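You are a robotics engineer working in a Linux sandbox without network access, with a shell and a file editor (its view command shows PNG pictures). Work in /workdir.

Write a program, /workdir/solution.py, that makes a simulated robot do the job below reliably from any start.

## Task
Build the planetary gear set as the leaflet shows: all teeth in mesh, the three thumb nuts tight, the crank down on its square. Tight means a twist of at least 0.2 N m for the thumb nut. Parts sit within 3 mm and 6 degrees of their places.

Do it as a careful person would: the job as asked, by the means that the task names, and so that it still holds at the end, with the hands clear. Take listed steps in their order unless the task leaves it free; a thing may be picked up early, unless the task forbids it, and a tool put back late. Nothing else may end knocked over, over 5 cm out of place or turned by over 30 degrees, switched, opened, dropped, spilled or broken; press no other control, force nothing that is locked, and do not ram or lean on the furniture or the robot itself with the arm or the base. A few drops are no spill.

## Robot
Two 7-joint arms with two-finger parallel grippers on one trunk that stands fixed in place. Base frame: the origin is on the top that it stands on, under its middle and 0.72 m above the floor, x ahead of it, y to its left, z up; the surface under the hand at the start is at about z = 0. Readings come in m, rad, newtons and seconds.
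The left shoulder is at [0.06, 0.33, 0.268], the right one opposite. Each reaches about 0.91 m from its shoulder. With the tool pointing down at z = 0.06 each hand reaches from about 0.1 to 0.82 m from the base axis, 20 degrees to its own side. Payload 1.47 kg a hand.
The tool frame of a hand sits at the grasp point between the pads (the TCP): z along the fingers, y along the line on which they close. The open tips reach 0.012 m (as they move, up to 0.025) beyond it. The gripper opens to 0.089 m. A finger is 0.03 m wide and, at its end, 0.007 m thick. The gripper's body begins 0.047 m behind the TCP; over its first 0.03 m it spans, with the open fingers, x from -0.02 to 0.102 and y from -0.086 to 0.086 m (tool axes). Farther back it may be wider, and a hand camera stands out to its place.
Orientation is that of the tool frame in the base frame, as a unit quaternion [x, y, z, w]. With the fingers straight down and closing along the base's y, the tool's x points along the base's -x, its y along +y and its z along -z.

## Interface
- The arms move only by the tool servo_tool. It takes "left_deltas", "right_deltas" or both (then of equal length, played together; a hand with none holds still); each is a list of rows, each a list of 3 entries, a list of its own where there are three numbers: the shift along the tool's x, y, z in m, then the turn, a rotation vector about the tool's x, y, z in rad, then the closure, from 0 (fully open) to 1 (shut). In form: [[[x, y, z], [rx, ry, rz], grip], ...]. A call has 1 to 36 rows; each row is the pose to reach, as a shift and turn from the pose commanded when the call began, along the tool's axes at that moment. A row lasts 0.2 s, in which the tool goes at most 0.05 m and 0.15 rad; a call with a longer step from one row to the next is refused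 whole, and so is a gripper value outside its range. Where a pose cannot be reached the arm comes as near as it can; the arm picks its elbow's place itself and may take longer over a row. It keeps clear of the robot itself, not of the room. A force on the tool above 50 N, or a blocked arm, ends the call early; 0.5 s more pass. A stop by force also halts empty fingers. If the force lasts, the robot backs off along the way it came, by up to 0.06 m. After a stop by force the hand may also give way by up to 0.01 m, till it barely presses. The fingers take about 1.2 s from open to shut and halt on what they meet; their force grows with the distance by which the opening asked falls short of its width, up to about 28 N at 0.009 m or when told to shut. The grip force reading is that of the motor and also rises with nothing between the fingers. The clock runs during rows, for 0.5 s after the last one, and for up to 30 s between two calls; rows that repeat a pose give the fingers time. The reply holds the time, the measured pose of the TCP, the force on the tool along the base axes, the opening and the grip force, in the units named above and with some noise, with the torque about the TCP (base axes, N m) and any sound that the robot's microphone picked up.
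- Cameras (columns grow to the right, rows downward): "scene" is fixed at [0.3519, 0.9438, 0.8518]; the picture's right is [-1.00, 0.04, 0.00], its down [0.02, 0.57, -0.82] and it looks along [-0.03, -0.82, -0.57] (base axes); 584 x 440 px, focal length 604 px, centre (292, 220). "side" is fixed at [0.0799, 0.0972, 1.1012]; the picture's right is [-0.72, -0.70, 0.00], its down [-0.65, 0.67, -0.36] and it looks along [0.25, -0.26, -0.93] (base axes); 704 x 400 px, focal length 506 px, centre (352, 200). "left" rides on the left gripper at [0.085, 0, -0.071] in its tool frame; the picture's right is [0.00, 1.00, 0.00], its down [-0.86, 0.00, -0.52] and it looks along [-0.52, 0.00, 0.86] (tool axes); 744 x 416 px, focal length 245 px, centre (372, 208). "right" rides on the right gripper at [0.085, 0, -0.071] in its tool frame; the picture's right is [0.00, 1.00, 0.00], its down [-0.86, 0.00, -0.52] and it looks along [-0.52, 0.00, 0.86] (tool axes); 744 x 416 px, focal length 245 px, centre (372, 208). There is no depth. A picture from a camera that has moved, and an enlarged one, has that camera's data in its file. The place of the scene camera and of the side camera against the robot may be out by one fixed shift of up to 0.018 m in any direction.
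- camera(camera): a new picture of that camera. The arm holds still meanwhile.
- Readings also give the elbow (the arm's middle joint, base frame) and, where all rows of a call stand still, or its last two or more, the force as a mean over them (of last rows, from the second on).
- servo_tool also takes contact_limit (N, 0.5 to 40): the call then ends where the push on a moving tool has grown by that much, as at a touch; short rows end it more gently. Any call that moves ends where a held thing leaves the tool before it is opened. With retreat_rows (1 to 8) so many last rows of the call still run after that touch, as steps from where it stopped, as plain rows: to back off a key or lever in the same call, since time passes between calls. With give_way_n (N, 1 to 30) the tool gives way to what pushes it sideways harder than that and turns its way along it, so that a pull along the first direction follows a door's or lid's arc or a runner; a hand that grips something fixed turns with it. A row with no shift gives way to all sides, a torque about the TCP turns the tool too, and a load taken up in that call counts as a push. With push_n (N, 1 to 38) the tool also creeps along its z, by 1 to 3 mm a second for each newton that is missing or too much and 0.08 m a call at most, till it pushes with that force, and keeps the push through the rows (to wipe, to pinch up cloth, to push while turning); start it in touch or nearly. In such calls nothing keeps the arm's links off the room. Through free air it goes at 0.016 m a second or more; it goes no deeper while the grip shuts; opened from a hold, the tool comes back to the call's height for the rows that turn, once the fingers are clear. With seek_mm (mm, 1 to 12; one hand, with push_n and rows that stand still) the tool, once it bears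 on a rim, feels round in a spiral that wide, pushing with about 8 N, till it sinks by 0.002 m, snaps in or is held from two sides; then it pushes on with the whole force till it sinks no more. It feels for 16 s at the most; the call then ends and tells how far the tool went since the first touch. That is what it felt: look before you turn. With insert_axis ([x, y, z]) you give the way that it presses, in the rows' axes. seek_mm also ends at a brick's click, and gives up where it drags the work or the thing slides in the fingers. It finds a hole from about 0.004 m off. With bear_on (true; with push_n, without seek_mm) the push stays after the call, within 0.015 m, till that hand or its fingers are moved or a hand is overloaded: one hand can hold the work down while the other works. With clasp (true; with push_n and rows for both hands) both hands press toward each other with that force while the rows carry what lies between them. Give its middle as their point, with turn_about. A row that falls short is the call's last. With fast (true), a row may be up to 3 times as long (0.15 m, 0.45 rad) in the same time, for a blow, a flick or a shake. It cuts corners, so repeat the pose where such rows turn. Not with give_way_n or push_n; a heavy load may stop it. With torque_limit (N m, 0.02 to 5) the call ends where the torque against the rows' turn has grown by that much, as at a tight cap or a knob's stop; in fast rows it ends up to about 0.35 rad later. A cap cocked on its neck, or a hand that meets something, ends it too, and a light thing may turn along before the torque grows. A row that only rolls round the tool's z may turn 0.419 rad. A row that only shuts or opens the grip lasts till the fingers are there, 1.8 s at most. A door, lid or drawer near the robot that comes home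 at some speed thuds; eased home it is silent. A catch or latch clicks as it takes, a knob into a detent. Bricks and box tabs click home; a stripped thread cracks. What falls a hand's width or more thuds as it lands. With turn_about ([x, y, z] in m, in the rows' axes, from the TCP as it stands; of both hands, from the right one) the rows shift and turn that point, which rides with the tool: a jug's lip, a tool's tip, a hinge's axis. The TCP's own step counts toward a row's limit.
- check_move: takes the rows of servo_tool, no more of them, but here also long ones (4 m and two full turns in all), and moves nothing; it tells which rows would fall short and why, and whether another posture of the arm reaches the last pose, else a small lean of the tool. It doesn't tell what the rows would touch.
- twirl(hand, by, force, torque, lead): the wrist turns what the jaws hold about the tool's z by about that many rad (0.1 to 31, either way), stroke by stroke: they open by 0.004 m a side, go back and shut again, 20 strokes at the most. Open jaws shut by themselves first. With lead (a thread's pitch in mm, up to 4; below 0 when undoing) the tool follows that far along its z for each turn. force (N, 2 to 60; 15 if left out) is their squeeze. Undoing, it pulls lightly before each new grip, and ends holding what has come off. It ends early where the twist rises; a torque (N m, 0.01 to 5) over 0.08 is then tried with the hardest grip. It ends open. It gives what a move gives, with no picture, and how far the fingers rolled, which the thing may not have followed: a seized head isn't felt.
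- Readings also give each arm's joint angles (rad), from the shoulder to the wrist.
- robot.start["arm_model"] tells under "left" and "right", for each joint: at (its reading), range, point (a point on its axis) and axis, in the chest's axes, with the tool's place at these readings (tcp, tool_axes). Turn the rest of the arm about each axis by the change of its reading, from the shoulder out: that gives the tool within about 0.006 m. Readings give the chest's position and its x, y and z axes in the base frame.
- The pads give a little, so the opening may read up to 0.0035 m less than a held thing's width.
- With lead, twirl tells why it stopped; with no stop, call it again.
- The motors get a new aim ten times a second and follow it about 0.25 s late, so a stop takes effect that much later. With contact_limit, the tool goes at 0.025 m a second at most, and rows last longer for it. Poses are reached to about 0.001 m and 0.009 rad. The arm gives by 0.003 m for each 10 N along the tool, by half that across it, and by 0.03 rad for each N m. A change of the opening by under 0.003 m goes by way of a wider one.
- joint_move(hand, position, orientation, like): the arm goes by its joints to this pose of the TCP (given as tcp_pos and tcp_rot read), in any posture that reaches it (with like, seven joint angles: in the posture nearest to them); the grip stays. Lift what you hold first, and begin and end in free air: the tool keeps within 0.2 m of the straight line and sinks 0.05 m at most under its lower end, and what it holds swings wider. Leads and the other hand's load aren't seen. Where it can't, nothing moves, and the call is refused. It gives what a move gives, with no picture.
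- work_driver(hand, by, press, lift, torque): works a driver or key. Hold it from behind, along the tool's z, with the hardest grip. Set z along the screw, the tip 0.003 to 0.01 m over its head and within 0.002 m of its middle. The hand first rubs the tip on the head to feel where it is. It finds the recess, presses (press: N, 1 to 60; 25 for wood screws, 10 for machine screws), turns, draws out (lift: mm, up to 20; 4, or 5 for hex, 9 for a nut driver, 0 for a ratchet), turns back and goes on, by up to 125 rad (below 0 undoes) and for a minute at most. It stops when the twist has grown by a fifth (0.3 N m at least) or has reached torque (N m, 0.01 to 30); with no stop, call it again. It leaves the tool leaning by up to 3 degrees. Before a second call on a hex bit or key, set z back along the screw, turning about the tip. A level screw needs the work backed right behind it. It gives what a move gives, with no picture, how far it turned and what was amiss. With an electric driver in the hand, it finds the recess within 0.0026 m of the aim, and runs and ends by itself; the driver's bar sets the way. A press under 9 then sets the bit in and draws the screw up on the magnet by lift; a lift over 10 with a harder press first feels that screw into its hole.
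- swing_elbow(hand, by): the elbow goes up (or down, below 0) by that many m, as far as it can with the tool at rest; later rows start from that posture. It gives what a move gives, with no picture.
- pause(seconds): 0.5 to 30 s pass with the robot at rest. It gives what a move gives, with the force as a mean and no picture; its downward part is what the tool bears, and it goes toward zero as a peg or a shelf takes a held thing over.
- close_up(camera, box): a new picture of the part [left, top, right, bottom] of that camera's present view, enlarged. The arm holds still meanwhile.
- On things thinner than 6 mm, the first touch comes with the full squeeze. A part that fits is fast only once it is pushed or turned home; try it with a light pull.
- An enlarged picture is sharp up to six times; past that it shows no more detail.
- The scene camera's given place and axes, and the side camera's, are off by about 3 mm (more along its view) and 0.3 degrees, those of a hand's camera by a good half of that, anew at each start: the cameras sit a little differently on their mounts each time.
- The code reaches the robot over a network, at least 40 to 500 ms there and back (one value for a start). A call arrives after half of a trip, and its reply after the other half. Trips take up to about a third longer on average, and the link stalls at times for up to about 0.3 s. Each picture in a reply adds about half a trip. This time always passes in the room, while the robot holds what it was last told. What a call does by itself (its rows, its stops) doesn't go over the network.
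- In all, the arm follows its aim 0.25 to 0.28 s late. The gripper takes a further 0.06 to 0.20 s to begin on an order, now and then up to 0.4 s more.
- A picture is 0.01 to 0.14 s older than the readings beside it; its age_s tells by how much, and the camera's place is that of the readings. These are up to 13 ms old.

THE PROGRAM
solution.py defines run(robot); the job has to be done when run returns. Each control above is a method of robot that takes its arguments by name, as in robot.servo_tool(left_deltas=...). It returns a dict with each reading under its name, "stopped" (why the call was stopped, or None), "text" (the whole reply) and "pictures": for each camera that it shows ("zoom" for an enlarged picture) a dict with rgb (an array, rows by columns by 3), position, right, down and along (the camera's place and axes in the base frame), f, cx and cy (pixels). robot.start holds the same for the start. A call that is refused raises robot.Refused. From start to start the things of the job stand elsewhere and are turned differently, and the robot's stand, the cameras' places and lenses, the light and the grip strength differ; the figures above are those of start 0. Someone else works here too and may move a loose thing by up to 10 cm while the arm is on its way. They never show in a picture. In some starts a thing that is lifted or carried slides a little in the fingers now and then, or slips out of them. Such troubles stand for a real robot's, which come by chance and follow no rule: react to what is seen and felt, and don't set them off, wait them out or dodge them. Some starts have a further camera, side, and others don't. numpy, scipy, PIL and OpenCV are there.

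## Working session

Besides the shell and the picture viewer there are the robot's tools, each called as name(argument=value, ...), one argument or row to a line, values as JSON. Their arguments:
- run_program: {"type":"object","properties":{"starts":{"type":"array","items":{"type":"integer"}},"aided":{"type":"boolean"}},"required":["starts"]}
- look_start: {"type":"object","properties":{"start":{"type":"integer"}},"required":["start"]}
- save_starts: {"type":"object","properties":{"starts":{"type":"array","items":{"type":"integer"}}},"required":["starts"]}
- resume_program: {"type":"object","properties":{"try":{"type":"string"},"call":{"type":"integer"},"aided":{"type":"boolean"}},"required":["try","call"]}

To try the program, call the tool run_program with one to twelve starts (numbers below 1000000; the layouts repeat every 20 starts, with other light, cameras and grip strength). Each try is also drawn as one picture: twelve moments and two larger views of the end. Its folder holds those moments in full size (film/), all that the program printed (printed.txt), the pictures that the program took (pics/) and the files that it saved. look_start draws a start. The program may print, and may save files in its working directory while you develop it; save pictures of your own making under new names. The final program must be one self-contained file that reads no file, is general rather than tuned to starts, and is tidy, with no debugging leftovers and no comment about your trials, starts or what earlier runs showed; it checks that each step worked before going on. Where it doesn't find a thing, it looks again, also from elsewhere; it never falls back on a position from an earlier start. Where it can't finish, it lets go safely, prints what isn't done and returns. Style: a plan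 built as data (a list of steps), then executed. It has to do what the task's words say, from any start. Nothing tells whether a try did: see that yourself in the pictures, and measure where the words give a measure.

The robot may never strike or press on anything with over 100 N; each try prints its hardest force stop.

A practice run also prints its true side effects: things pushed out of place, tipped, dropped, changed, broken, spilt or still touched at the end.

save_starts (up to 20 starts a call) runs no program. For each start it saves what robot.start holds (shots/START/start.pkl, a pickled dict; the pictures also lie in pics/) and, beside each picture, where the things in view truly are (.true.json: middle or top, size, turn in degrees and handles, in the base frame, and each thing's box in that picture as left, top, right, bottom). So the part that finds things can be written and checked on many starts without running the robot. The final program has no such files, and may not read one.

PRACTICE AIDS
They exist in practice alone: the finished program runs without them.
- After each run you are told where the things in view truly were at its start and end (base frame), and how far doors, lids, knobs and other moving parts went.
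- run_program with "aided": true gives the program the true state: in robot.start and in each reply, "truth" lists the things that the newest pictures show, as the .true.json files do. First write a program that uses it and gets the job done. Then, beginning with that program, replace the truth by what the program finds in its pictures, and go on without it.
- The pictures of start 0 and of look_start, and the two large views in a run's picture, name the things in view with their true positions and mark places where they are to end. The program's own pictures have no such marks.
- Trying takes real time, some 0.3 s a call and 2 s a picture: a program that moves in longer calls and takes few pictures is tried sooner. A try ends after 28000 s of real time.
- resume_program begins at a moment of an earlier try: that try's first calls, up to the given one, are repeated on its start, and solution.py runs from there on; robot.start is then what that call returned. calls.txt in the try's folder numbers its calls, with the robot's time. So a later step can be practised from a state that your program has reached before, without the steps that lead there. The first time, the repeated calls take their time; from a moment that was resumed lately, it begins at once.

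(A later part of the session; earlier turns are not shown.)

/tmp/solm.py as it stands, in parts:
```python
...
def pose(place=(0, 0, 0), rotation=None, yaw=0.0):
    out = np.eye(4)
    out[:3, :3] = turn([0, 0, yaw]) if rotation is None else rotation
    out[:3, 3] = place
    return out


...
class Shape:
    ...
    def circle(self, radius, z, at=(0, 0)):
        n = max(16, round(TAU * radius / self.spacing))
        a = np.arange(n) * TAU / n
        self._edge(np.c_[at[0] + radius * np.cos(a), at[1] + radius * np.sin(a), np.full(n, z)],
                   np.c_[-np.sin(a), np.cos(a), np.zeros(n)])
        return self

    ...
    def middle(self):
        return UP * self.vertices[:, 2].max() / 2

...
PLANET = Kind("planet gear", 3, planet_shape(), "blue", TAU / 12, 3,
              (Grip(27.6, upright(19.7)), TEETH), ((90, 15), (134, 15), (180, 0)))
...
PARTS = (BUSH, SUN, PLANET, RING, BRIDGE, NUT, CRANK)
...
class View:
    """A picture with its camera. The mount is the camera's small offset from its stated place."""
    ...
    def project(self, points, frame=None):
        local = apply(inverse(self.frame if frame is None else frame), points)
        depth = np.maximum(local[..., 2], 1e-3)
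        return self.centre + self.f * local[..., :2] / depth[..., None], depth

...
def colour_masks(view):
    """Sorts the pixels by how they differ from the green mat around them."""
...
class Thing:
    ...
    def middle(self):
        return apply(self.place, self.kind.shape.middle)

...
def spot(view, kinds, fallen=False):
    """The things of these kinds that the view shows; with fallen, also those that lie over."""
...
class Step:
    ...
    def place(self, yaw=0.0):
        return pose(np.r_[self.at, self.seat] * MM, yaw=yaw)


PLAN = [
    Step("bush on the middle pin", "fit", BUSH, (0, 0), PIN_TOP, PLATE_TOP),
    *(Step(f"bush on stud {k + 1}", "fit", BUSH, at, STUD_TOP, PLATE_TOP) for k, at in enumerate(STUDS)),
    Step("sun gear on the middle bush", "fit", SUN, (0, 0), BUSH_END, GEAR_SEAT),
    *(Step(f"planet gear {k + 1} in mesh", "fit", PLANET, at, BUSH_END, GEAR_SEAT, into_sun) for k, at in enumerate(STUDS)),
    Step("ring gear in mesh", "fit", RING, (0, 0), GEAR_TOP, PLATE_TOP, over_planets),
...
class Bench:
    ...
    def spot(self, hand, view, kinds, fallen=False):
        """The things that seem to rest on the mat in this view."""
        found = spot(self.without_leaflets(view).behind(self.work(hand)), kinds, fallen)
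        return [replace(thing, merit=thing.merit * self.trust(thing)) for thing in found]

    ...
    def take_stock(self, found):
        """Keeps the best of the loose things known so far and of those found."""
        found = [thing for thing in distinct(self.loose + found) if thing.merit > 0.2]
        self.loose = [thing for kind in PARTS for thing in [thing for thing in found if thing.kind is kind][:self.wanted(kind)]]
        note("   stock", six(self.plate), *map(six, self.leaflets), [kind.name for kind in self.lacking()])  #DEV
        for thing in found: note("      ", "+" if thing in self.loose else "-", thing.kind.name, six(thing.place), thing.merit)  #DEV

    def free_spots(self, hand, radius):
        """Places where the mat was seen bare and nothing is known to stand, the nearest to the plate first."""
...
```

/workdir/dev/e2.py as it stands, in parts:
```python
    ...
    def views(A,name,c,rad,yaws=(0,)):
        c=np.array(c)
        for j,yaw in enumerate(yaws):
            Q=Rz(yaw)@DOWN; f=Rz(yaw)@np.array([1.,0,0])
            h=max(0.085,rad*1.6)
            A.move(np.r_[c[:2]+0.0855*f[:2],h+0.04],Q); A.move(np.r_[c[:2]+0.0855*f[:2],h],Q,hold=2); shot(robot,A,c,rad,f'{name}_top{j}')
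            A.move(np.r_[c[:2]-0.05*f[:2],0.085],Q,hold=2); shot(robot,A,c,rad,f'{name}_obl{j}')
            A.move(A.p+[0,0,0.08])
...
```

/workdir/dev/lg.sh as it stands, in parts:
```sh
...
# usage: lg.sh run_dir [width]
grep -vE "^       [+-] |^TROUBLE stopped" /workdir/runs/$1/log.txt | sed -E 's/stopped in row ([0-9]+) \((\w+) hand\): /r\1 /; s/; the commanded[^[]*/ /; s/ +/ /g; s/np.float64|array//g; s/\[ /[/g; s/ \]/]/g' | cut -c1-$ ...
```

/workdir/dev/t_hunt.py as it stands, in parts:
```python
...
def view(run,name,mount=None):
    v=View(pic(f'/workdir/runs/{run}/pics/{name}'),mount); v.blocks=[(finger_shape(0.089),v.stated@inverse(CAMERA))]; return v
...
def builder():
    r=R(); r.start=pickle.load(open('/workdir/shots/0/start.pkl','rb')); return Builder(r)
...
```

```bash
cd /workdir; for s in 0 4; do echo == $s; grep -vE "^       [+-] " runs/017_start$s/log.txt | sed -n '/STEP bridge/,$p' | sed -E 's/stopped in row ([0-9]+) \((\w+) hand\): /r\1 /; s/\(the readings[^[]*/ /; s/ +/ /g; s/np.float64|array//g; s/\[ /[/g; s/ \]/]/g' | grep -vE "^ (plate|inspect)" | cut -c1-170 | head -24; done; echo == 1; grep -vE "^       [+-] " runs/017_start1/log.txt |  sed -E 's/stopped in row ([0-9]+) \((\w+) hand\): /r\1 /; s/\(the readings[^[]*/ /; s/ +/ /g; s/np.float64|array//g; s/\[ /[/g; s/ \]/]/g' | grep -vE "^ (plate|inspect)" | cut -c1-170 | head -32
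```

```text
== 0
STEP bridge on the studs 709.8
 approach right [443.43 -355.76 31.48 0. 0. 174.51] 0.5 38 18 [0]
 seen [443.67 -354.95 -0. 0. 0. 24.59] 0.711 [(([444., -355., 0., 0.]), (0.34))]
 close [443.56 -355.29 -0. 0. 0. 24.46] [-0.11 -0.33 -2.28] 0.831 577
 gripped [0.07 -0.08 0.12 0. 0. -0.08] 38.0 [0.6, 0.1, -1.2] 26.6
DROPPED mat bridge [326.79 -71.11] 0.6
TROUBLE dropped 739.5 [325.6 -84.1 151.1 34.3 0.73 -88.39] 0.0
 unwind from [0.199, -0.33, 0.082, 2.025, 0.024, 1.442, -0.028]
 to [0.3, -0.33, 0.0, 2.026, -0.002, 1.443, -0.003] [423.8 -217.9 349.4 -0.08 -0.24 -162.62]
 stock [405.86 -140.02 0. 0. 0. -0.13] [569.34 -141.98 0. 0. 0. -0.03] [527.37 490.88 0. 0. 0. 0.09] ['bridge']
 guess bridge [759.83 198.92 52.09 -4.12 26.38 -117.98] 2.542
 stop: r25 the force on the tool passed its limit at 50 N [692.7 159.7 161.3 -0.05 -0.34 164.6] [0.1, 0.4, 1.3] 0.089
 TRUTH gear bridge [300. -44. 15.] 10 35.0
 TRUTH lower arm [311. -809. 67.] 3 -90.0
TROUBLE r25 the force on the tool passed its limit at 50 N [692.7 159.7 161.3 -0.05 -0.34 164.6] 89.1
 unwind from [0.396, -0.325, -0.073, 2.011, -0.024, 1.459, 0.035]
 to [0.297, -0.33, 0.005, 2.026, -0.002, 1.445, 0.0] [423.3 216.9 349.8 0.21 -0.15 162.75]
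 stock [405.86 -140.02 0. 0. 0. -0.13] [569.34 -141.98 0. 0. 0. -0.03] [527.37 490.88 0. 0. 0. 0.09] ['bridge']
 guess bridge [768.62 208.81 45.49 -0.52 26.15 -118.73] 2.543
 stop: r25 the force on the tool passed its limit at 50 N [692.3 165.7 160.5 -0.37 -0.19 165.86] [-0.8, 0.3, 0.3] 0.089
 TRUTH gear bridge [300. -44. 15.] 10 35.0
 TRUTH lower arm [311. -809. 67.] 3 -90.0
TROUBLE r25 the force on the tool passed its limit at 50 N [692.3 165.7 160.5 -0.37 -0.19 165.86] 89.1
 unwind from [0.552, -0.326, -0.204, 2.012, -0.066, 1.456, 0.066]
== 4
STEP bridge on the studs 1207.7
 approach right [471.8 -326.39 31.48 0. 0. -172.08] 0.5 38 18 [0]
 seen [471.62 -327.22 -0. 0. 0. 38.22] 0.681 [(([472., -327., 0., 0.]), (0.36)), (([558., -557., 0., 0.]), (0.0)), (([545., -570., 0., 0.]), (0.0))]
 close [471.46 -327.1 -0. 0. 0. 37.95] [-0.16 0.12 -4.78] 0.797 577
 gripped [-0.53 0.88 1.22 0.35 0.09 0.07] 37.7 [0.6, 0.1, 0.7] 28.4
DROPPED plate bridge [468.18 -126.33] 0.0
TROUBLE dropped 1236.0 [468.4 -124.6 126.7 0.25 -0.03 -142.3] 0.0
 unwind from [-0.044, -0.342, 0.281, 2.016, 0.089, 1.457, -0.084]
 to [0.297, -0.33, 0.0, 2.025, 0.003, 1.447, -0.002] [423. -218. 350. 0.23 0.03 -162.86]
 stock [406.29 -139.9 0. 0. 0. 0.14] [572.49 -138.81 0. 0. 0. 0.47] [526.07 490.09 -0. 0. 0. 0.06] ['bridge']
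 guess bridge [780.91 202.67 51.03 -73.18 -104.69 165.75] 2.341
 stop: r25 the force on the tool passed its limit at 50 N [691. 162. 163.3 0.44 0.75 166.11] [-3.5, 1.5, 0.3] 0.089
 TRUTH gear bridge [492. -101. 42.] 0 -37.0
 TRUTH lower arm [311. -809. 67.] 3 -90.0
TROUBLE r25 the force on the tool passed its limit at 50 N [691. 162. 163.3 0.44 0.75 166.11] 88.9
 unwind from [0.52, -0.325, -0.185, 2.011, -0.054, 1.457, 0.045]
 to [0.298, -0.335, 0.002, 2.03, 0.002, 1.445, -0.007] [422.6 218. 349.9 -0.13 -0.1 162.51]
 stock [406.29 -139.9 0. 0. 0. 0.14] [572.49 -138.81 0. 0. 0. 0.47] [526.07 490.09 -0. 0. 0. 0.06] ['bridge']
 guess bridge [786.5 209.41 42.9 -46.82 -119.73 165.77] 2.347
 stop: r25 the force on the tool passed its limit at 50 N [691.6 171.2 160.1 0.17 0.44 165.99] [-5.4, 0.8, -0.1] 0.089
 TRUTH gear bridge [492. -101. 42.] 0 -37.0
 TRUTH lower arm [311. -809. 67.] 3 -90.0
TROUBLE r25 the force on the tool passed its limit at 50 N [691.6 171.2 160.1 0.17 0.44 165.99] 89.0
 unwind from [0.548, -0.339, -0.202, 2.028, -0.061, 1.443, 0.07]
== 1
SCENARIO {1: 'thing', 6: 'mat', 10: 'plate'}
STEP bush on the middle pin 0.0
 unwind from [0.243, -0.33, 0.045, 2.023, 0.016, 1.447, -0.016]
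 to [0.29, -0.332, 0.009, 2.026, 0.003, 1.447, -0.005] [423. 217.6 350.2 -0.02 -0.11 162.64]
 stock [406. -138.33 0. 0. 0. 0.07] [525.97 491.24 -0. 0. 0. 0.23] [555.68 -112.13 0. 0. 0. -2.86] []
calibrate left [-0.34 -1.16 -1.96 -0.02 0.5 1.13 -0.55 -1.82 0.72] 0.795 1842
 approach left [156.43 -85.34 35.36 0. 0. 60.] 0.178 13.9 18 [0]
 seen [155.32 -87.85 -0. 0. 0. 0.] 0.778 [(([155., -88., 0., 0.]), (0.45))]
 close [155.2 -87.57 -0. 0. 0. 0.] [-0.12 0.28 -0.05] 0.882 271
 gripped [-0. 0.34 -0.26 -0.41 -0.03 0.41] 12.7 [0.1, 0.0, -0.1] 27.7
 stop: r1 the held thing left the tool; the commanded pose is now the measured one [155.3 -86.7 74.8 -0.12 -0.47 60.41] [0.6, -0.2, 1.5] 0.0
TROUBLE r1 the held thing left the tool; the commanded pose is now the measured one 93.6 [155.3 -86.7 74.8 -0.12 -0.47 60.41] 0.0
 unwind from [0.569, -0.339, -0.218, 2.019, -0.075, 1.45, 0.072]
 to [0.304, -0.332, 0.0, 2.025, -0.005, 1.447, 0.0] [423. 217.4 350.2 0.32 -0.17 162.64]
 stock [405.45 -140.15 0. 0. 0. 0.11] [525.97 491.24 -0. 0. 0. 0.23] [555.68 -112.13 0. 0. 0. -2.86] ['bush', 'bridge']
 guess bush [172.57 -97.25 14.92 81.05 79.42 -121.59] 2.482
 located bush [172.17 -96.89 9.56 67.21 70.17 -122.22] 97.166 0.664 718 2.771
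 stock [405.45 -140.15 0. 0. 0. 0.11] [525.97 491.24 -0. 0. 0. 0.23] [555.68 -112.13 0. 0. 0. -2.86] ['bridge']
 guess bridge [721.16 170.64 107.65 -42.94 -115.65 68.24] 2.589
 located bridge [810.85 260. 21.21 -79.44 -106.62 89.08] 132.966 0.033 1068 1.594
 guess bridge [762.08 221.52 76.93 -42.61 -101.77 168.59] 1.995
 stop: r24 the force on the tool passed its limit at 50 N [691.3 175.9 157.1 0.15 0.33 166.56] [-1.3, 0.0, -1.2] 0.089
 TRUTH flanged bush [186. -109. 9.] 98 -106.0
TROUBLE r24 the force on the tool passed its limit at 50 N [691.3 175.9 157.1 0.15 0.33 166.56] 88.9
 unwind from [0.51, -0.319, -0.173, 1.998, -0.054, 1.464, 0.051]
 to [0.312, -0.328, -0.009, 2.023, -0.005, 1.447, 0.003] [423.8 217.3 350.4 0.1 -0.13 162.86]
 stock [405.45 -140.15 0. 0. 0. 0.11] [525.97 491.24 -0. 0. 0. 0.23] [555.68 -112.13 0. 0. 0. -2.86] ['bush']
 guess bush [170.18 -99.21 6.93 50.14 74.32 -28.91] 2.476
 located bush [172.24 -97.15 10.2 67.28 70.87 -116.66] 97.718 0.64 709 2.763
 stock [405.45 -140.15 0. 0. 0. 0.11] [525.97 491.24 -0. 0. 0. 0.23] [555.68 -112.13 0. 0. 0. -2.86] []
 TRUTH flanged bush [186. -109. 9.] 98 -106.0
 TRUTH lower arm [311. -809. 67.] 3 -90.0
```

```bash
cd /workdir; ls runs/017_start0/film; ls runs/017_start0/pics | grep png | tail -22 | tr '\n' ' '; cat runs/017_start0/film/*.json 2>/dev/null | head -5
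```

```text
00_0s.png
01_42s.png
02_85s.png
03_126s.png
04_209s.png
05_293s.png
06_367s.png
07_520s.png
08_718s.png
09_937s.png
10_1052s.png
11_1207s.png
584_left.png 595_right.png 598_right.png 601_right.png 608_left.png 611_left.png 615_zoom.png 618_left.png 629_right.png 632_right.png 635_right.png 642_left.png 645_left.png 649_zoom.png 652_left.png 663_right.png 666_right.png 669_right.png 676_left.png 679_left.png 695_zoom.png 698_left.png 
```

View /workdir/runs/017_start0/film.png

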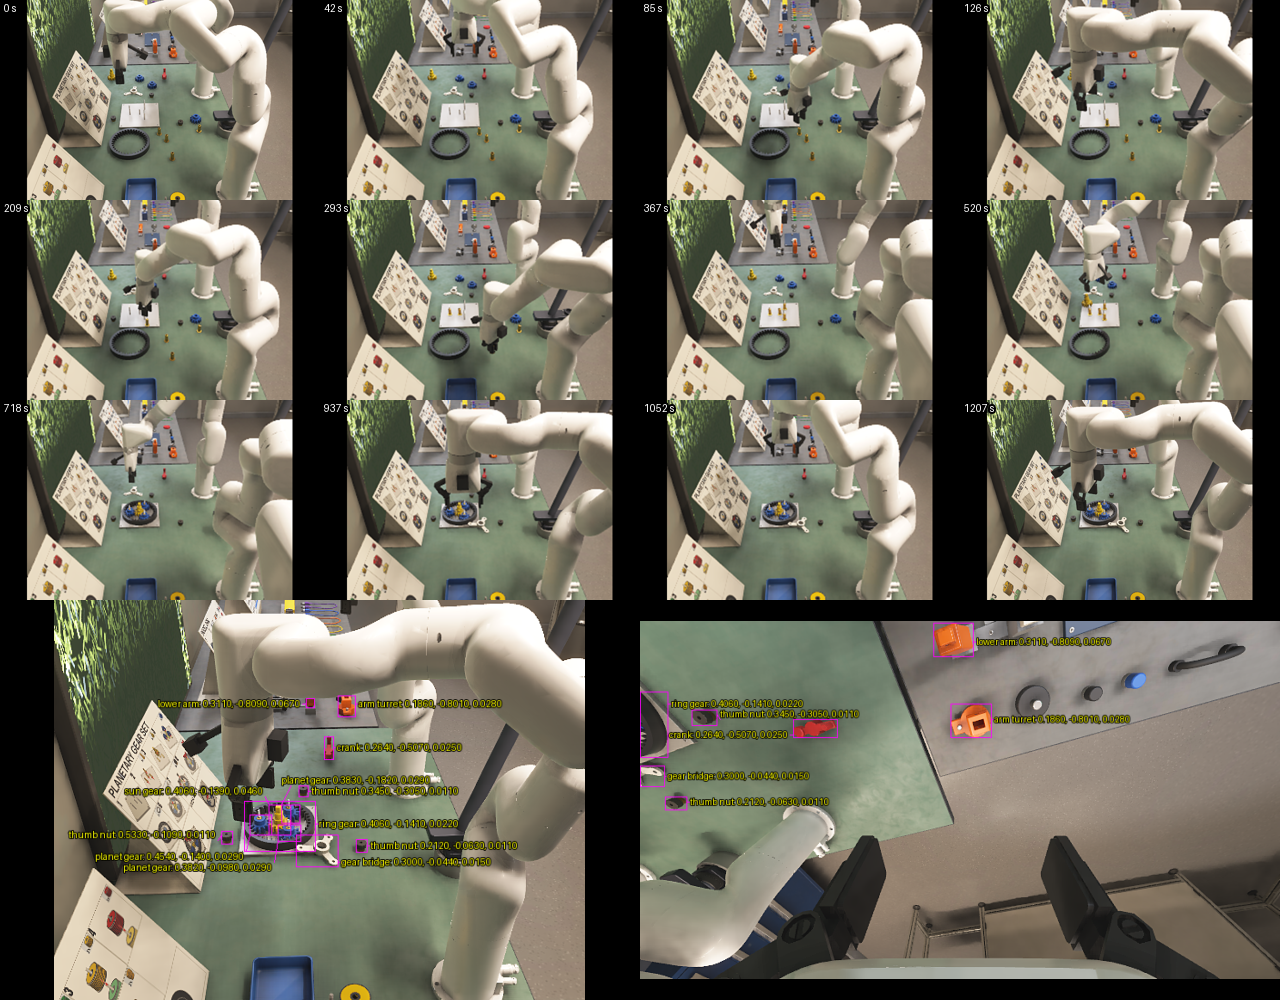

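```bash
cd /workdir; cat > /tmp/t2.py <<'E'
from t_hunt import *
ims=[]
for s,px in ((0,0.406),(10,0.306),(2,0.356)):
    st=pickle.load(open(f'/workdir/shots/{s}/start.pkl','rb')); v=View(st['pictures']['scene']); im=v.rgb[...,::-1].copy()
    im=cv2.resize(im,None,fx=1.5,fy=1.5)
    for dx,c in ((0.37,(0,0,255)),(0.39,(0,255,255))):
        for z in (0,0.3):
            P=np.array([(px+dx,y,z) for y in np.arange(-0.9,0.6,0.1)]); q=(v.project(P)[0]*1.5).astype(int)
            for p in q: cv2.circle(im,tuple(p.tolist()),2,c,-1)
    ims.append(im[:,:430])
cv2.imwrite('/tmp/wall.png',np.hstack(ims))
E
./py /tmp/t2.py
```

```text
(no output)
```

View /tmp/wall.png

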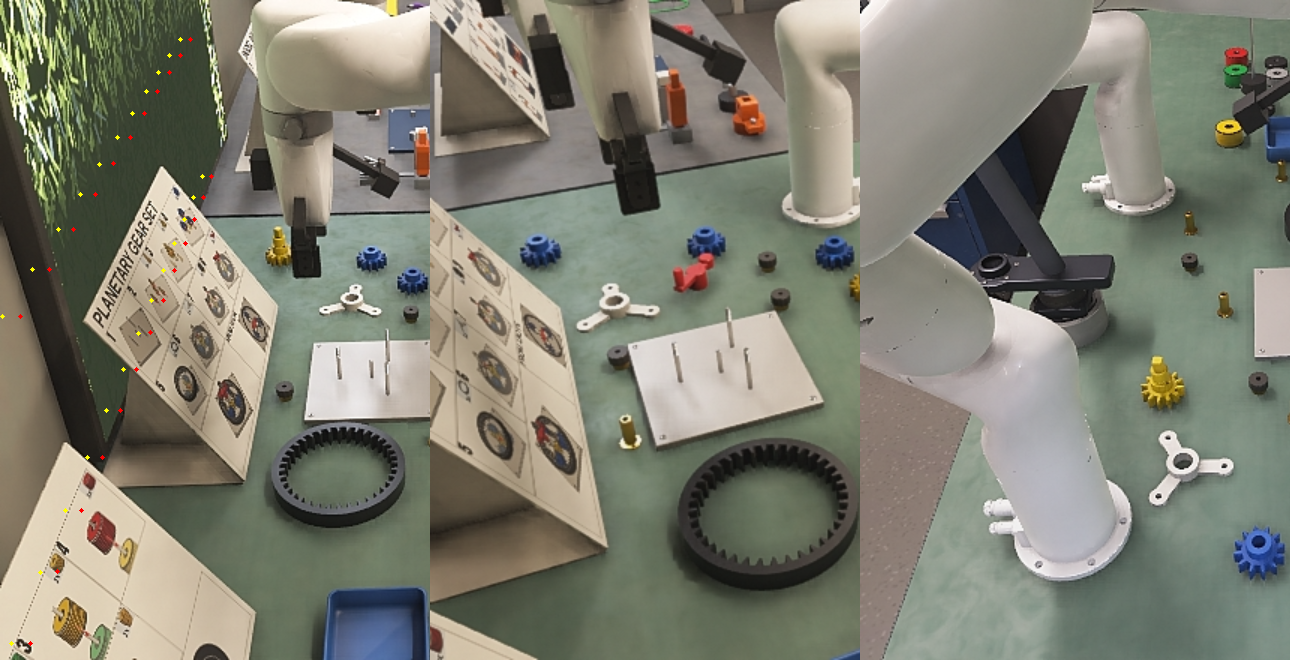

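```bash
cd /workdir; cat > dev/seg.sh <<'E'
#!/bin/bash
# usage: seg.sh run_dir from_regex nlines [width]
sed -n "/$2/,\$p" /workdir/runs/$1/log.txt | grep -vE "^       [+-] |unwind from|^            to|^   plate|^   inspect|^     built|lower arm|^      stop:" | sed -E 's/stopped in row ([0-9]+) \((\w+) hand\): /r\1 /; s/\(the readings[^[]*/ /; s/; the commanded[^[]*/ /; s/ +/ /g; s/np.float64|array//g; s/\[ /[/g; s/ \]/]/g; s/^ stock .*\] \[/ stock [/; s/([0-9]\.[0-9])[0-9]+([] ])/\1\2/g' | head -$3 | cut -c1-${4:-150}
E
chmod +x dev/seg.sh; dev/seg.sh 017_start1 "STEP planet gear 2" 24 170; echo; dev/seg.sh 017_start2 "STEP planet gear 1" 50 170
```

```text
STEP planet gear 2 in mesh 666.0
 check: 17 left hand would fall short: row 15, 16, 17 (row 15: the arm ... (row 15: the arm would meet the other arm; short by 0.0 m and 0.0 rad; no clear posture reaches
 check: 20 left hand would fall short: row 18, 19, 20 (row 18: the arm ... (row 18: the arm would meet the other arm; short by 0.0 m and 0.0 rad; no clear posture reaches
 check: 19 left hand would fall short: row 17, 18, 19 (row 17: the arm ... (row 17: the arm would meet the other arm; short by 0.0 m and 0.0 rad; no clear posture reaches
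 check: 19 left hand would fall short: row 17, 18, 19 (row 17: the arm ... (row 17: the arm would meet the other arm; short by 0.0 m and 0.0 rad; no clear posture reaches
 check: 17 left hand would fall short: row 15, 16, 17 (row 15: the arm ... (row 15: the arm would meet the other arm; short by 0.0 m and 0.0 rad; no clear posture reaches
 check: 20 left hand would fall short: row 18, 19, 20 (row 18: the arm ... (row 18: the arm would meet the other arm; short by 0.0 m and 0.0 rad; no clear posture reaches
 check: 18 left hand would fall short: row 16, 17, 18 (row 16: the arm ... (row 16: the arm would meet the other arm; short by 0.0 m and 0.0 rad; no clear posture reaches
 check: 18 left hand would fall short: row 16, 17, 18 (row 16: the arm ... (row 16: the arm would meet the other arm; short by 0.0 m and 0.0 rad; no clear posture reaches
 check: 17 left hand would fall short: row 15, 16, 17 (row 15: the arm ... (row 15: the arm would meet the other arm; short by 0.0 m and 0.0 rad; no clear posture reaches
 check: 21 left hand would fall short: row 19, 20, 21 (row 19: the arm ... (row 19: the arm would meet the other arm; short by 0.0 m and 0.0 rad; no clear posture reaches
 check: 21 left hand would fall short: row 19, 20, 21 (row 19: the arm ... (row 19: the arm would meet the other arm; short by 0.0 m and 0.0 rad; no clear posture reaches
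 check: 21 left hand would fall short: row 19, 20, 21 (row 19: the arm ... (row 19: the arm would meet the other arm; short by 0.0 m and 0.0 rad; no clear posture reaches
 check: 17 left hand would fall short: row 15, 16, 17 (row 15: the arm ... (row 15: the arm would meet the other arm; short by 0.0 m and 0.0 rad; no clear posture reaches
 check: 20 left hand would fall short: row 18, 19, 20 (row 18: the arm ... (row 18: the arm would meet the other arm; short by 0.0 m and 0.0 rad; no clear posture reaches
 check: 18 left hand would fall short: row 16, 17, 18 (row 16: the arm ... (row 16: the arm would meet the other arm; short by 0.0 m and 0.0 rad; no clear posture reaches
 check: 18 left hand would fall short: row 16, 17, 18 (row 16: the arm ... (row 16: the arm would meet the other arm; short by 0.0 m and 0.0 rad; no clear posture reaches
 check: 17 left hand would fall short: row 15, 16, 17 (row 15: the arm ... (row 15: the arm would meet the other arm; short by 0.0 m and 0.0 rad; no clear posture reaches
 check: 20 left hand would fall short: row 18, 19, 20 (row 18: the arm ... (row 18: the arm would meet the other arm; short by 0.0 m and 0.0 rad; no clear posture reaches
 check: 18 left hand would fall short: row 16, 17, 18 (row 16: the arm ... (row 16: the arm would meet the other arm; short by 0.0 m and 0.0 rad; no clear posture reaches
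 check: 18 left hand would fall short: row 16, 17, 18 (row 16: the arm ... (row 16: the arm would meet the other arm; short by 0.0 m and 0.0 rad; no clear posture reaches
 check: 24 left hand would fall short: row 22, 23, 24 (row 22: the arm ... (row 22: the arm would meet the other arm; short by 0.0 m and 0.0 rad; no clear posture reaches
 check: 28 left hand would fall short: row 26, 27, 28 (row 26: the arm ... (row 26: the arm would meet the other arm; short by 0.0 m and 0.0 rad; no clear posture reaches
 check: 28 left hand would fall short: row 26, 27, 28 (row 26: the arm ... (row 26: the arm would meet the other arm; short by 0.0 m and 0.0 rad; no clear posture reaches

STEP planet gear 1 in mesh 445.9
 approach left [400.6 -129.9 44.8 0. 0. 111.8] 0.3 27.6 18 [0]
 seen [399.6 -127.0 -0. 0. 0. 8.7] 0.7 [(([400., -127., 0., 0.]), (0.41)), (([352., -276., -71., 113.]), (0.03))]
 close [399.7 -127.2 -0. 0. 0. 8.4] [0.0 -0.1 -6.3] 0.8 614
 gripped [-0.2 -0.0 0.6 -0.0 0.1 0.] 26.9 [1.0, 0.4, 0.3] 25.9
DROPPED mat planet gear [321.2 247.7] 0.6
TROUBLE dropped 470.4 [309.8 237.6 149. 21.4 -26.5 -140.7] 0.2
 stock ['planet gear']
 guess planet gear [340.5 241. 39.1 3.0 -100.4 -128.9] 2.547
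 located planet gear [333.6 246.2 25.9 -22.8 -54.4 -21.4] 59.0 0.2 1553 3.0
 guess planet gear [332.7 386.8 95.0 -6.7 -63.4 147.8] 1.125
 located planet gear [338.7 251.5 32.9 -22.9 -91.8 -127.1] 94.6 0.2 967 2.421
 guess planet gear [365.4 445.1 23.8 73.6 86.2 174.7] 1.059
 located planet gear [372.1 509.3 24.5 -61.1 18.9 107.6] 64.0 0.1 1408 1.828
 stock ['planet gear']
 guess planet gear [325.5 233.8 37.4 -108.1 12.9 39.5] 4.847
 located planet gear [328.2 244.6 41.5 -111.7 -79.3 -143.9] 137.0 0.1 1514 3.0
 guess planet gear [367.8 450.9 20.4 79.2 76.3 -150.6] 2.081
 located planet gear [366.9 517.5 23.1 -25.2 52.9 76.3] 58.6 0.1 1298 1.812
 guess planet gear [318.6 430.9 24.9 -36.1 -91.3 169.1] 1.869
 located planet gear [365.8 449.7 29.3 57.1 94.7 97.4] 110.6 0.0 1439 1.688
 TRUTH planet gear [324. 250. 40.] 0 -40.0
 approach left [320.5 282. 48.5 -18.2 -8.3 114.5] 4.9 27.6 18 [0]
 seen [323.6 249.7 31.7 -150.1 99.2 90.] 0.3 [(([324., 250., -75., 163.]), (0.08))]
TROUBLE the planet gear is no longer there 715.4 [310.6 301.5 107. -18.2 -7.8 114.6] 45.5
 stock ['planet gear']
 guess planet gear [312.1 527.6 17.6 12.6 -18.2 -175.7] 1.085
 located planet gear [314.6 507.9 33.9 -92.3 -46.9 -159.4] 103.6 0.0 1662 1.688
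 guess planet gear [387.5 526.2 16.2 -2.5 -46.1 -27.2] 0.983
 located planet gear [369.9 457.3 28.1 81.3 49.3 -162.5] 95.1 0.1 1639 1.75
 guess planet gear [311.7 238.5 35.8 -12.7 74.9 -123.1] 2.666
 located planet gear [323.1 253.1 26.9 23.7 8.6 48.7] 25.2 0.2 1863 2.984
 stock ['planet gear']
 guess planet gear [374.8 435.7 32.4 1.4 162.2 148.4] 2.163
 located planet gear [372.3 508.3 26.6 -59.2 21.2 127.2] 62.9 0.0 1300 1.781
 guess planet gear [333.3 251.6 17.2 9.7 -21.8 -52.7] 4.921
 located planet gear [321.6 241.9 32.4 -94.8 30.8 40.9] 99.7 0.2 1515 3.0
 guess planet gear [321.8 432.3 31.8 36.8 -122.8 -175.5] 1.866
 located planet gear [303.6 453.7 8.1 26.0 -12.6 91.8] 28.9 0.1 1954 1.688
 TRUTH planet gear [324. 250. 40.] 0 -40.0
 approach right [357.0 -287.0 44.8 0. 0. -173.5] 0.3 27.6 18 [0]
 seen [357.2 -286.8 0. 0. 0. 21.3] 0.8 [(([357., -287., 0., 0.]), (0.46)), (([285., -373., -85., -29.]), (0.26))]
 close [357.2 -286.9 0. 0. 0. 21.3] [-0. -0.0 -0.4] 0.9 622
 gripped [-0.0 -0.3 0.3 0.0 0.1 0.1] 26.6 [-0.7, -0.1, 0.1] 25.9
 in hand [1.0 0.2 0.0] [-0.3 0.6 0.0] 0.8 389
 down [0.5 0.2 -0.0] [0.1, -0.3, 2.8] [0.03, -0.05, 0.0] 26.6
STEP planet gear 2 in mesh 1012.1
 approach right [265.1 -375.2 44.8 0. 0. 174.4] 1.8 27.6 18 [0]
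 seen [264.8 -374.6 -0. 0. 0. 8.4] 0.8 [(([265., -375., 0., 0.]), (0.47))]
 close [264.8 -374.7 -0. 0. 0. 8.5] [0.0 -0.1 2.2] 0.9 623
```

```bash
cd /workdir; grep -E "left the tool|slipped|slid too" runs/*/printed.txt | sed -E 's/; the commanded.*//' | cut -c1-150; ls runs | wc -l; for s in 1; do dev/seg.sh 017_start1 "DROPPED mat planet" 3000 170 | grep -v "check:" | head -30; done; dev/seg.sh 017_start1 "DROPPED mat planet" 3000 220 | grep "check:" | sed -E 's/.*\(row [0-9]+: //' | cut -c1-60| sort | uniq -c | sort -rn | head -5
```

```text
runs/015_start101/printed.txt:bush on stud 3: stopped in row 9 (right hand): the held thing left the tool
runs/015_start101/printed.txt:bush on stud 3: stopped in row 9 (right hand): the held thing left the tool
runs/015_start102/printed.txt:bush on stud 2: stopped in row 1 (left hand): the held thing left the tool
runs/015_start103/printed.txt:bush on the middle pin: stopped in row 9 (left hand): the held thing left the tool
runs/015_start106/printed.txt:bush on the middle pin: stopped in row 1 (left hand): the held thing left the tool
runs/015_start116/printed.txt:bush on stud 1: the bush has slipped out
runs/015_start118/printed.txt:bush on the middle pin: stopped in row 1 (left hand): the held thing left the tool
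runs/017_start1/printed.txt:bush on the middle pin: stopped in row 1 (left hand): the held thing left the tool
runs/017_start3/printed.txt:bush on the middle pin: stopped in row 1 (left hand): the held thing left the tool
runs/017_start3/printed.txt:crank down on the square: stopped in row 11 (right hand): the held thing left the tool
runs/017_start7/printed.txt:bush on stud 2: stopped in row 1 (right hand): the held thing left the tool
runs/017_start9/printed.txt:bush on the middle pin: stopped in row 1 (left hand): the held thing left the tool
56
DROPPED mat planet gear [289.9 -125.6] 0.6
TROUBLE dropped 719.1 [285.5 -112.3 144.9 -31.1 -14.5 115.0] 0.0
 stock []
 TRUTH planet gear [176. -100. 28.] 90 -26.0
 approach left [170.4 -108.3 44.8 0. 0. 78.3] 0.3 27.6 18 [0]
 seen [181.1 -86.3 26.7 81.5 -38.1 -130.0] 0.5 [(([181., -86., 81., -38.]), (0.27))]
 close [181.6 -86.0 26.7 80.8 -39.5 -131.0] [0.2 0.4 -17.9] 0.7 524
 gripped [-0.0 -0.4 0.4 0.0 0.1 0.0] 26.8 [-0.4, 0.0, -0.3] 27.8
 in hand [0.3 0.3 -0.9] [0.7 -0.7 0.0] 0.8 227
TROUBLE there is no room to set the planet gear down 821.1 [166.3 -117.1 85.1 -0.0 0.1 64.0] 26.8
 in hand [0.5 0.1 0.1] [0.1 0.0 0.1] 0.7 228
TROUBLE there is no room to set the planet gear down 829.9 [422.2 217.7 201.4 0.2 -0.1 162.6] 26.8
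 in hand [0.3 -0.1 -0.0] [0.0 0.0 0.1] 0.7 230
TROUBLE there is no room to set the planet gear down 831.9 [423.2 217.7 198.8 -0.3 -0.0 162.9] 26.8
 in hand [0.0 0.0 0.0] [0.0 -0.1 -0.0] 0.7 230
TROUBLE there is no room to set the planet gear down 833.9 [423.5 217.3 200.2 0.2 0.1 162.9] 26.8
 in hand [0.2 -0.2 -0.4] [-0.1 0.1 -0.0] 0.7 228
TROUBLE there is no room to set the planet gear down 835.8 [423.5 217.2 200.1 -0.3 -0.0 162.5] 26.8
 in hand [-0.5 0.2 0.4] [0.1 -0.0 0.1] 0.7 229
TROUBLE there is no room to set the planet gear down 837.8 [422.2 217.8 199.6 0.1 -0.2 162.9] 26.8
 in hand [0.3 0.2 -0.1] [-0.0 -0.0 -0.0] 0.7 231
 in hand [-0.3 -0.3 -0.2] [0.1 0.0 -0.0] 0.7 228
 in hand [0.1 0.1 0.1] [-0.0 0.0 0.0] 0.7 229
```

```bash
cd /workdir; ls runs/017_start1/pics | grep png | tail -24 | tr '\n' ' '; grep -n "calibrate" runs/017_start1/log.txt; sed -n '/DROPPED mat planet/,$p' runs/017_start1/log.txt | grep -E "^       [+-]|stock" | head -20 | cut -c1-120
```

```text
398_right.png 410_zoom.png 484_left.png 488_zoom.png 505_zoom.png 508_zoom.png 512_zoom.png 522_right.png 525_right.png 528_right.png 535_left.png 539_left.png 540_left.png 543_left.png 546_zoom.png 555_zoom.png 559_zoom.png 562_zoom.png 565_zoom.png 568_zoom.png 571_zoom.png 574_zoom.png 577_zoom.png 580_zoom.png 22:calibrate left [-0.34 -1.16 -1.96 -0.02  0.5   1.13 -0.55 -1.82  0.72] 0.795 1842
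158:calibrate right [ 0.48  1.26 -0.91  0.44  0.41 -0.23  0.39  0.13  0.35] 0.843 1401
   stock [ 405.84 -140.02    0.      0.      0.      0.13] [525.97 491.24  -0.     0.     0.     0.23] [ 555.68 -112.13 
       + thumb nut [206.44 -63.98  -0.     0.     0.     0.  ] 0.814
       + thumb nut [ 328.72 -287.09   -0.      0.      0.      0.  ] 0.803
       + thumb nut [159.48 -34.15  -0.     0.     0.    -0.  ] 0.791
       + planet gear [ 180.13 -396.45   -0.      0.      0.     25.91] 0.675
       + crank [ 527.4  -516.53   -0.      0.      0.     -5.55] 0.638
       + bridge [ 449.27 -283.26   -0.      0.      0.     15.14] 0.622
       + ring gear [421.56 109.42   0.     0.     0.     4.09] 0.601
       + planet gear [ 170.41 -108.33   -0.      0.      0.    -11.65] 0.448
       - thumb nut [112.02 167.87  -0.     0.     0.    -0.  ] 0.231
       - sun gear [264.07 369.28  -0.     0.     0.     8.98] 0.224
```

```bash
cd /workdir; cat > /tmp/t3.py <<'E'
from t_hunt import *
run='017_start1'; b=builder(); be=b.bench
M={'left':np.array([-0.34,-1.16,-1.96,-0.02,0.5,1.13])/1000,'right':np.array([0.48,1.26,-0.91,0.44,0.41,-0.23])/1000}
be.plate=pose([0.40584,-0.14,0]); be.leaflets=[pose([0.526,0.491,0]),pose([0.5557,-0.112,0],yaw=-0.05)]
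be.built=[Thing(s.kind,s.place()) for s in PLAN[:6]]
be.views=[view(run,n,M[n[4:]]) for n in '522_right 525_right 528_right 535_left 539_left'.split()]
hand=b.hands['left']
found=[t for v in be.views for t in be.spot(hand,v,PARTS)]
be.take_stock(list(filter(be.on_the_mat,found)))
be.loose=[t for t in be.loose if not (t.kind is PLANET and t.middle[1]>-0.2)]
for r in (0.077,0.052,0.04): print(r,[p[:2].round(2).tolist() for p in be.free_spots(hand,r)][:12])
cv2.imwrite('/tmp/m.png',np.vstack([np.hstack([v.rgb[...,::-1],np.dstack([colour_masks(v)['mat']*255]*3).astype(np.uint8)]) for v in be.views[2:]]))
E
./py /tmp/t3.py
```

```text
0.077 [[0.38, -0.4], [0.38, -0.42], [0.36, -0.4], [0.34, -0.38], [0.4, -0.42], [0.38, -0.44], [0.36, -0.42], [0.34, -0.4], [0.32, -0.38], [0.4, -0.44], [0.42, -0.42], [0.38, -0.46]]
0.052 [[0.38, -0.38], [0.36, -0.36], [0.38, -0.4], [0.36, -0.38], [0.34, -0.36], [0.4, -0.4], [0.42, 0.1], [0.38, -0.42], [0.36, -0.4], [0.34, -0.38], [0.32, -0.36], [0.4, -0.42]]
0.04 [[0.38, -0.32], [0.38, -0.34], [0.38, -0.36], [0.32, 0.0], [0.36, -0.34], [0.38, -0.38], [0.36, -0.36], [0.34, -0.34], [0.3, 0.0], [0.4, -0.38], [0.4, 0.1], [0.38, -0.4]]
```

View /tmp/m.png

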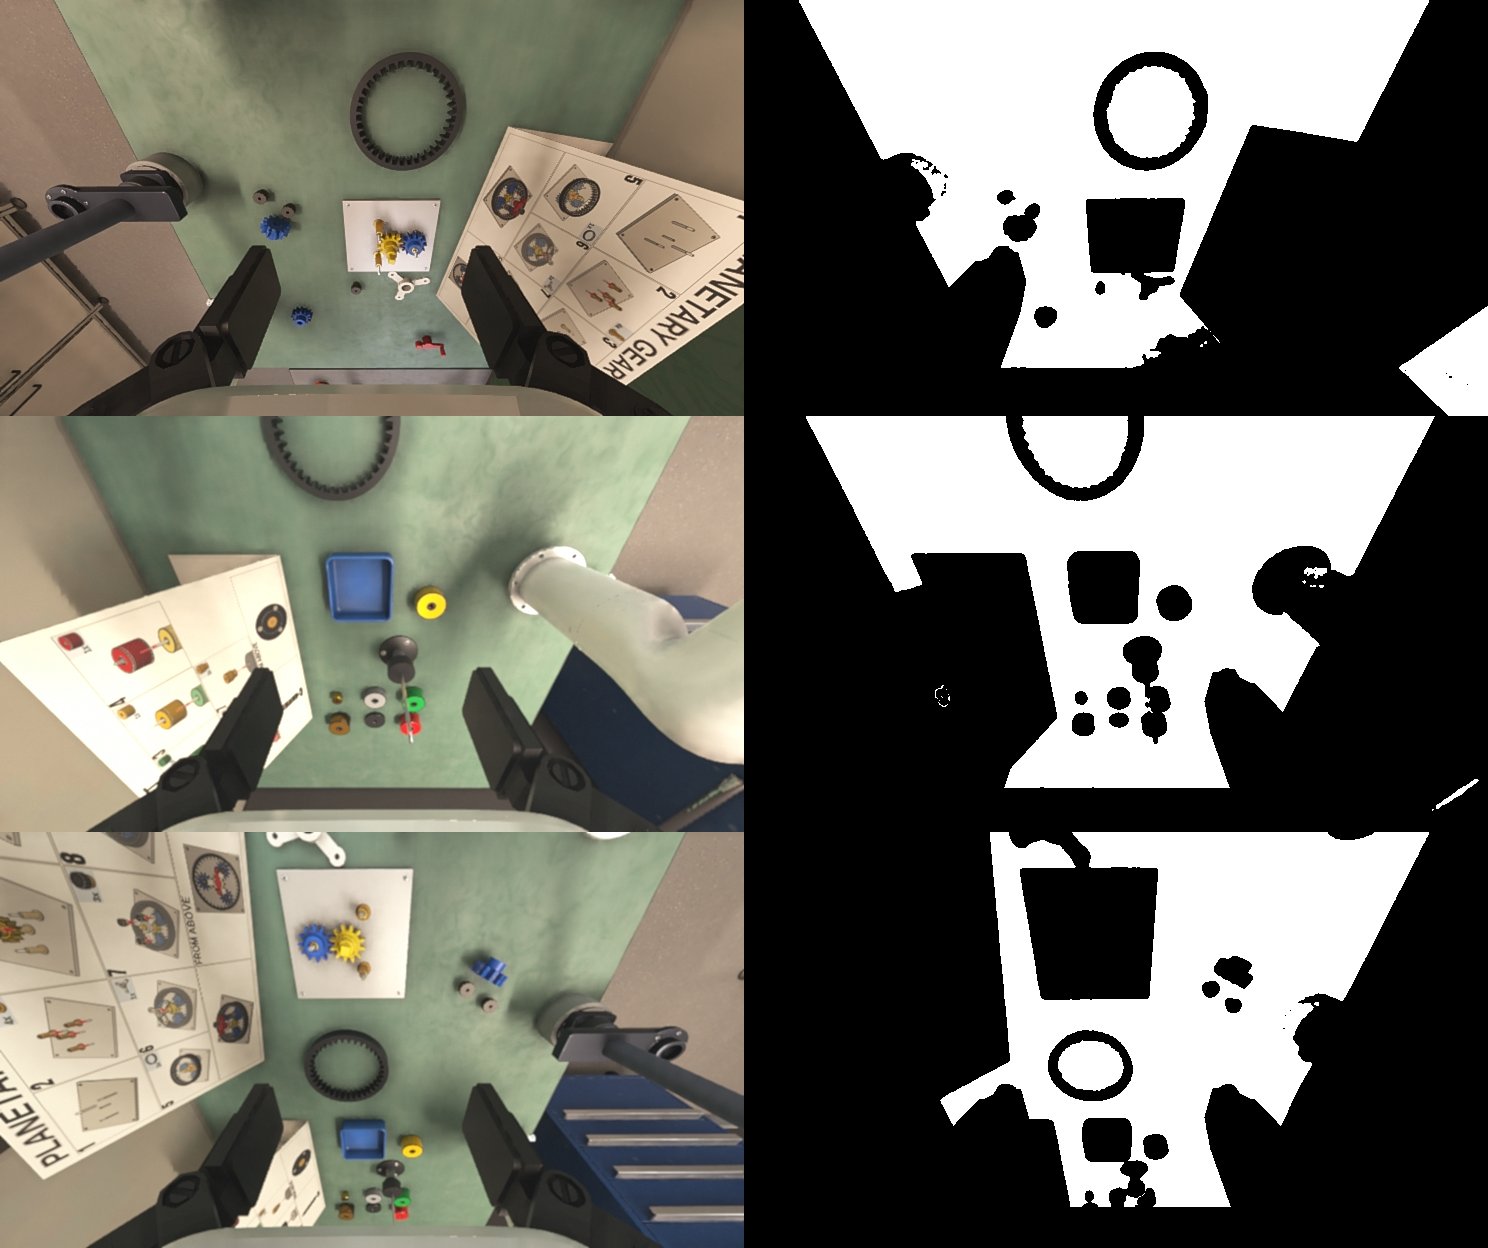

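```bash
cd /workdir; dev/seg.sh 017_start10 "DROPPED" 200 170 | grep -vE "^ (approach|close|gripped|in hand|down)" | head -50; echo; dev/seg.sh 017_start9 "DROPPED.*planet" 200 170 | grep -vE "^ (approach|close|gripped|in hand|down)" | head -24
```

```text
DROPPED mat bush [320.8 37.0] 0.6
TROUBLE dropped 245.9 [309.8 33.8 130.5 9.2 -33.2 -164.3] 0.0
 stock ['bush', 'thumb nut']
 guess bush [177.9 529.2 30.1 52.5 8.6 38.2] 1.197
 located bush [161.9 500.4 45.2 -101.2 -72. 34.9] 124.2 0.1 589 2.069
 guess bush [190.4 472.1 61.4 59.7 24.1 69.9] 1.188
 located bush [179.3 507.9 33.8 142.9 -73.5 173.8] 160.7 0.1 524 1.877
 guess thumb nut [407.3 -48.5 7.7 38.8 34.1 160.2] 3.0
 located thumb nut [412.6 -55.8 -0.1 1.7 2.4 -26.4] 3.0 0.5 440 3.0
 stock ['bush']
 stock ['bush']
 TRUTH flanged bush [286. 26. 19.] 97 -61.0
 seen [214.9 394.2 0. 0. 0. -0.0] 0.7 [(([215., 394., 0., 0.]), (0.41))]
 set down [360.0 -298.1 1.0 0.1 0.2 179.8] [354.6 -288.8 39.7 -29.7 -17.0 119.8] 1.0 13.1
 seen [359.1 -296.6 0. 0. 0. 0.] 0.6 [(([359., -297., 0., 0.]), (0.35))]
 worked None [-23.8 41.5 17.7 -0.0 0.4 89.8]
STEP bush on stud 3 545.6
TROUBLE no bush was found 545.6 [282.4 51.8 149.9 -0.3 -0. -89.6] 88.6
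 stock ['bush']
 guess bush [159.6 489.5 47.5 -103.4 -39.2 -124.9] 1.156
 located bush [190.6 499.4 17.6 -113.6 -32.1 65.8] 118.0 0.1 639 1.455
 guess bush [191.6 472.2 61.3 60.6 21.5 -134.4] 1.153
 located bush [179.1 503.6 35.3 53.9 171.3 10.5] 179.6 0.2 487 1.912
 stock ['bush']
 TRUTH flanged bush [291. 28. 19.] 97 -73.0
 seen [97.4 -79.2 -0. 0. 0. 0.] 0.2 []
TROUBLE the bush is no longer there 740.4 [98.8 -78.7 109.3 -0.0 -0.2 -149.9] 31.5
 stock ['bush']
 guess bush [173.8 536.5 24.7 47.5 27.9 -117.3] 1.19
 located bush [162.0 501.6 45.2 -99.6 -75.2 -96.2] 124.8 0.1 590 2.192
 guess bush [190.3 477.0 57.1 55.1 20.7 -81.9] 1.188
 located bush [174.3 498.4 35.8 51.7 -168.0 -75.8] 175.8 0.1 507 2.136
 stock ['bush']
 guess bush [186.9 505.3 41.8 -109.9 -29.4 -132.6] 2.148
 located bush [179.7 511.8 60.5 -26.9 -126.7 -134.8] 129.5 0.1 568 2.031
 TRUTH flanged bush [291. 28. 19.] 97 -73.0
TROUBLE no bush was found 943.1 [233.2 471. 160.1 0.1 0.1 107.9] 88.8
 stock ['bush', 'thumb nut']
 guess bush [167.5 539.9 23.6 52.4 44.4 151.9] 1.166
 located bush [168.9 496.2 33.1 -22.7 12.9 106.0] 26.1 0.1 829 2.135
 guess bush [189.5 468.7 61.8 54.9 29.8 -174.5] 1.245
 located bush [183.5 503.8 9.9 20.6 -16.5 2.0] 26.4 0.2 688 1.629
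 guess thumb nut [419.3 -55.5 21.6 -18.8 -144.3 -137.6] 2.986
 located thumb nut [412.1 -56.1 0.3 1.5 3.1 -166.9] 3.5 0.6 442 3.0
 stock ['bush']
 stock ['bush']
 guess bush [187.8 477.8 27.2 -118.0 -67.5 -48.5] 2.198
 located bush [159.8 499.6 42.5 -90.3 -91.8 26.8] 128.8 0.2 497 2.003
 TRUTH flanged bush [291. 28. 19.] 97 -73.0
TROUBLE no bush was found 1181.0 [231.7 438.6 159.7 0.0 0.0 101.0] 88.8

DROPPED thing planet gear [392.5 -291.2] 0.0
TROUBLE dropped 534.0 [390.8 -290.6 141.7 -0.1 -0.0 151.7] 0.2
 stock ['planet gear', 'crank']
 guess planet gear [382.4 -304.7 28.2 24.0 -24.1 70.5] 2.906
 located planet gear [382.7 -306.5 22.7 36.1 -20.6 81.1] 41.6 0.3 1772 2.966
 stock ['planet gear', 'crank']
 guess planet gear [366.0 548.3 33.7 -26.7 -44.8 130.3] 1.009
 located planet gear [359.8 573.5 11.0 -21.7 -20.3 -21.3] 29.7 0.1 1823 1.812
 guess planet gear [364.9 482.9 31.3 -53.9 -132.5 138.7] 1.0
 located planet gear [368.3 495.3 19.7 25.1 -73.6 -137.7] 77.8 0.0 1621 1.781
 guess crank [375.9 -277.8 30.5 5.4 81.8 145.1] 1.295
 located crank [380. -275.2 28.8 49. 67.6 177.0] 83.5 0.2 1242 1.465
 stock ['planet gear', 'crank']
 guess planet gear [382.3 -306.1 25.8 22.1 -10.7 42.4] 7.338
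 located planet gear [383.0 -307.5 21.5 31.8 -25.4 145.9] 40.7 0.2 1771 2.969
 guess planet gear [423.5 489.4 31.3 17.6 155.5 56.7] 1.461
 located planet gear [368.0 497.1 21.8 30.0 -72.2 -126.5] 78.2 0.1 1641 1.781
 guess planet gear [369.5 491.3 17.4 43.9 -80.2 -179.8] 2.198
 located planet gear [418.2 498.0 29.5 81.5 68.1 -12.1] 106.2 0.0 1643 1.75
 guess crank [381.2 -273.6 35.4 32.4 98.8 127.6] 2.303
 located crank [408.3 -289.3 26.1 -20.9 -78.0 -23.9] 80.8 0.2 1049 1.335
 TRUTH planet gear [378. -315. 39.] 29 -163.0
 TRUTH crank [384. -304. 26.] 29 -115.0
 seen [383.2 -309.2 31.7 44.6 -126.3 -175.5] 0.3 [(([383., -310., 43., -127.]), (0.05)), (([268., -266., 6., 90.]), (0.23))]
```

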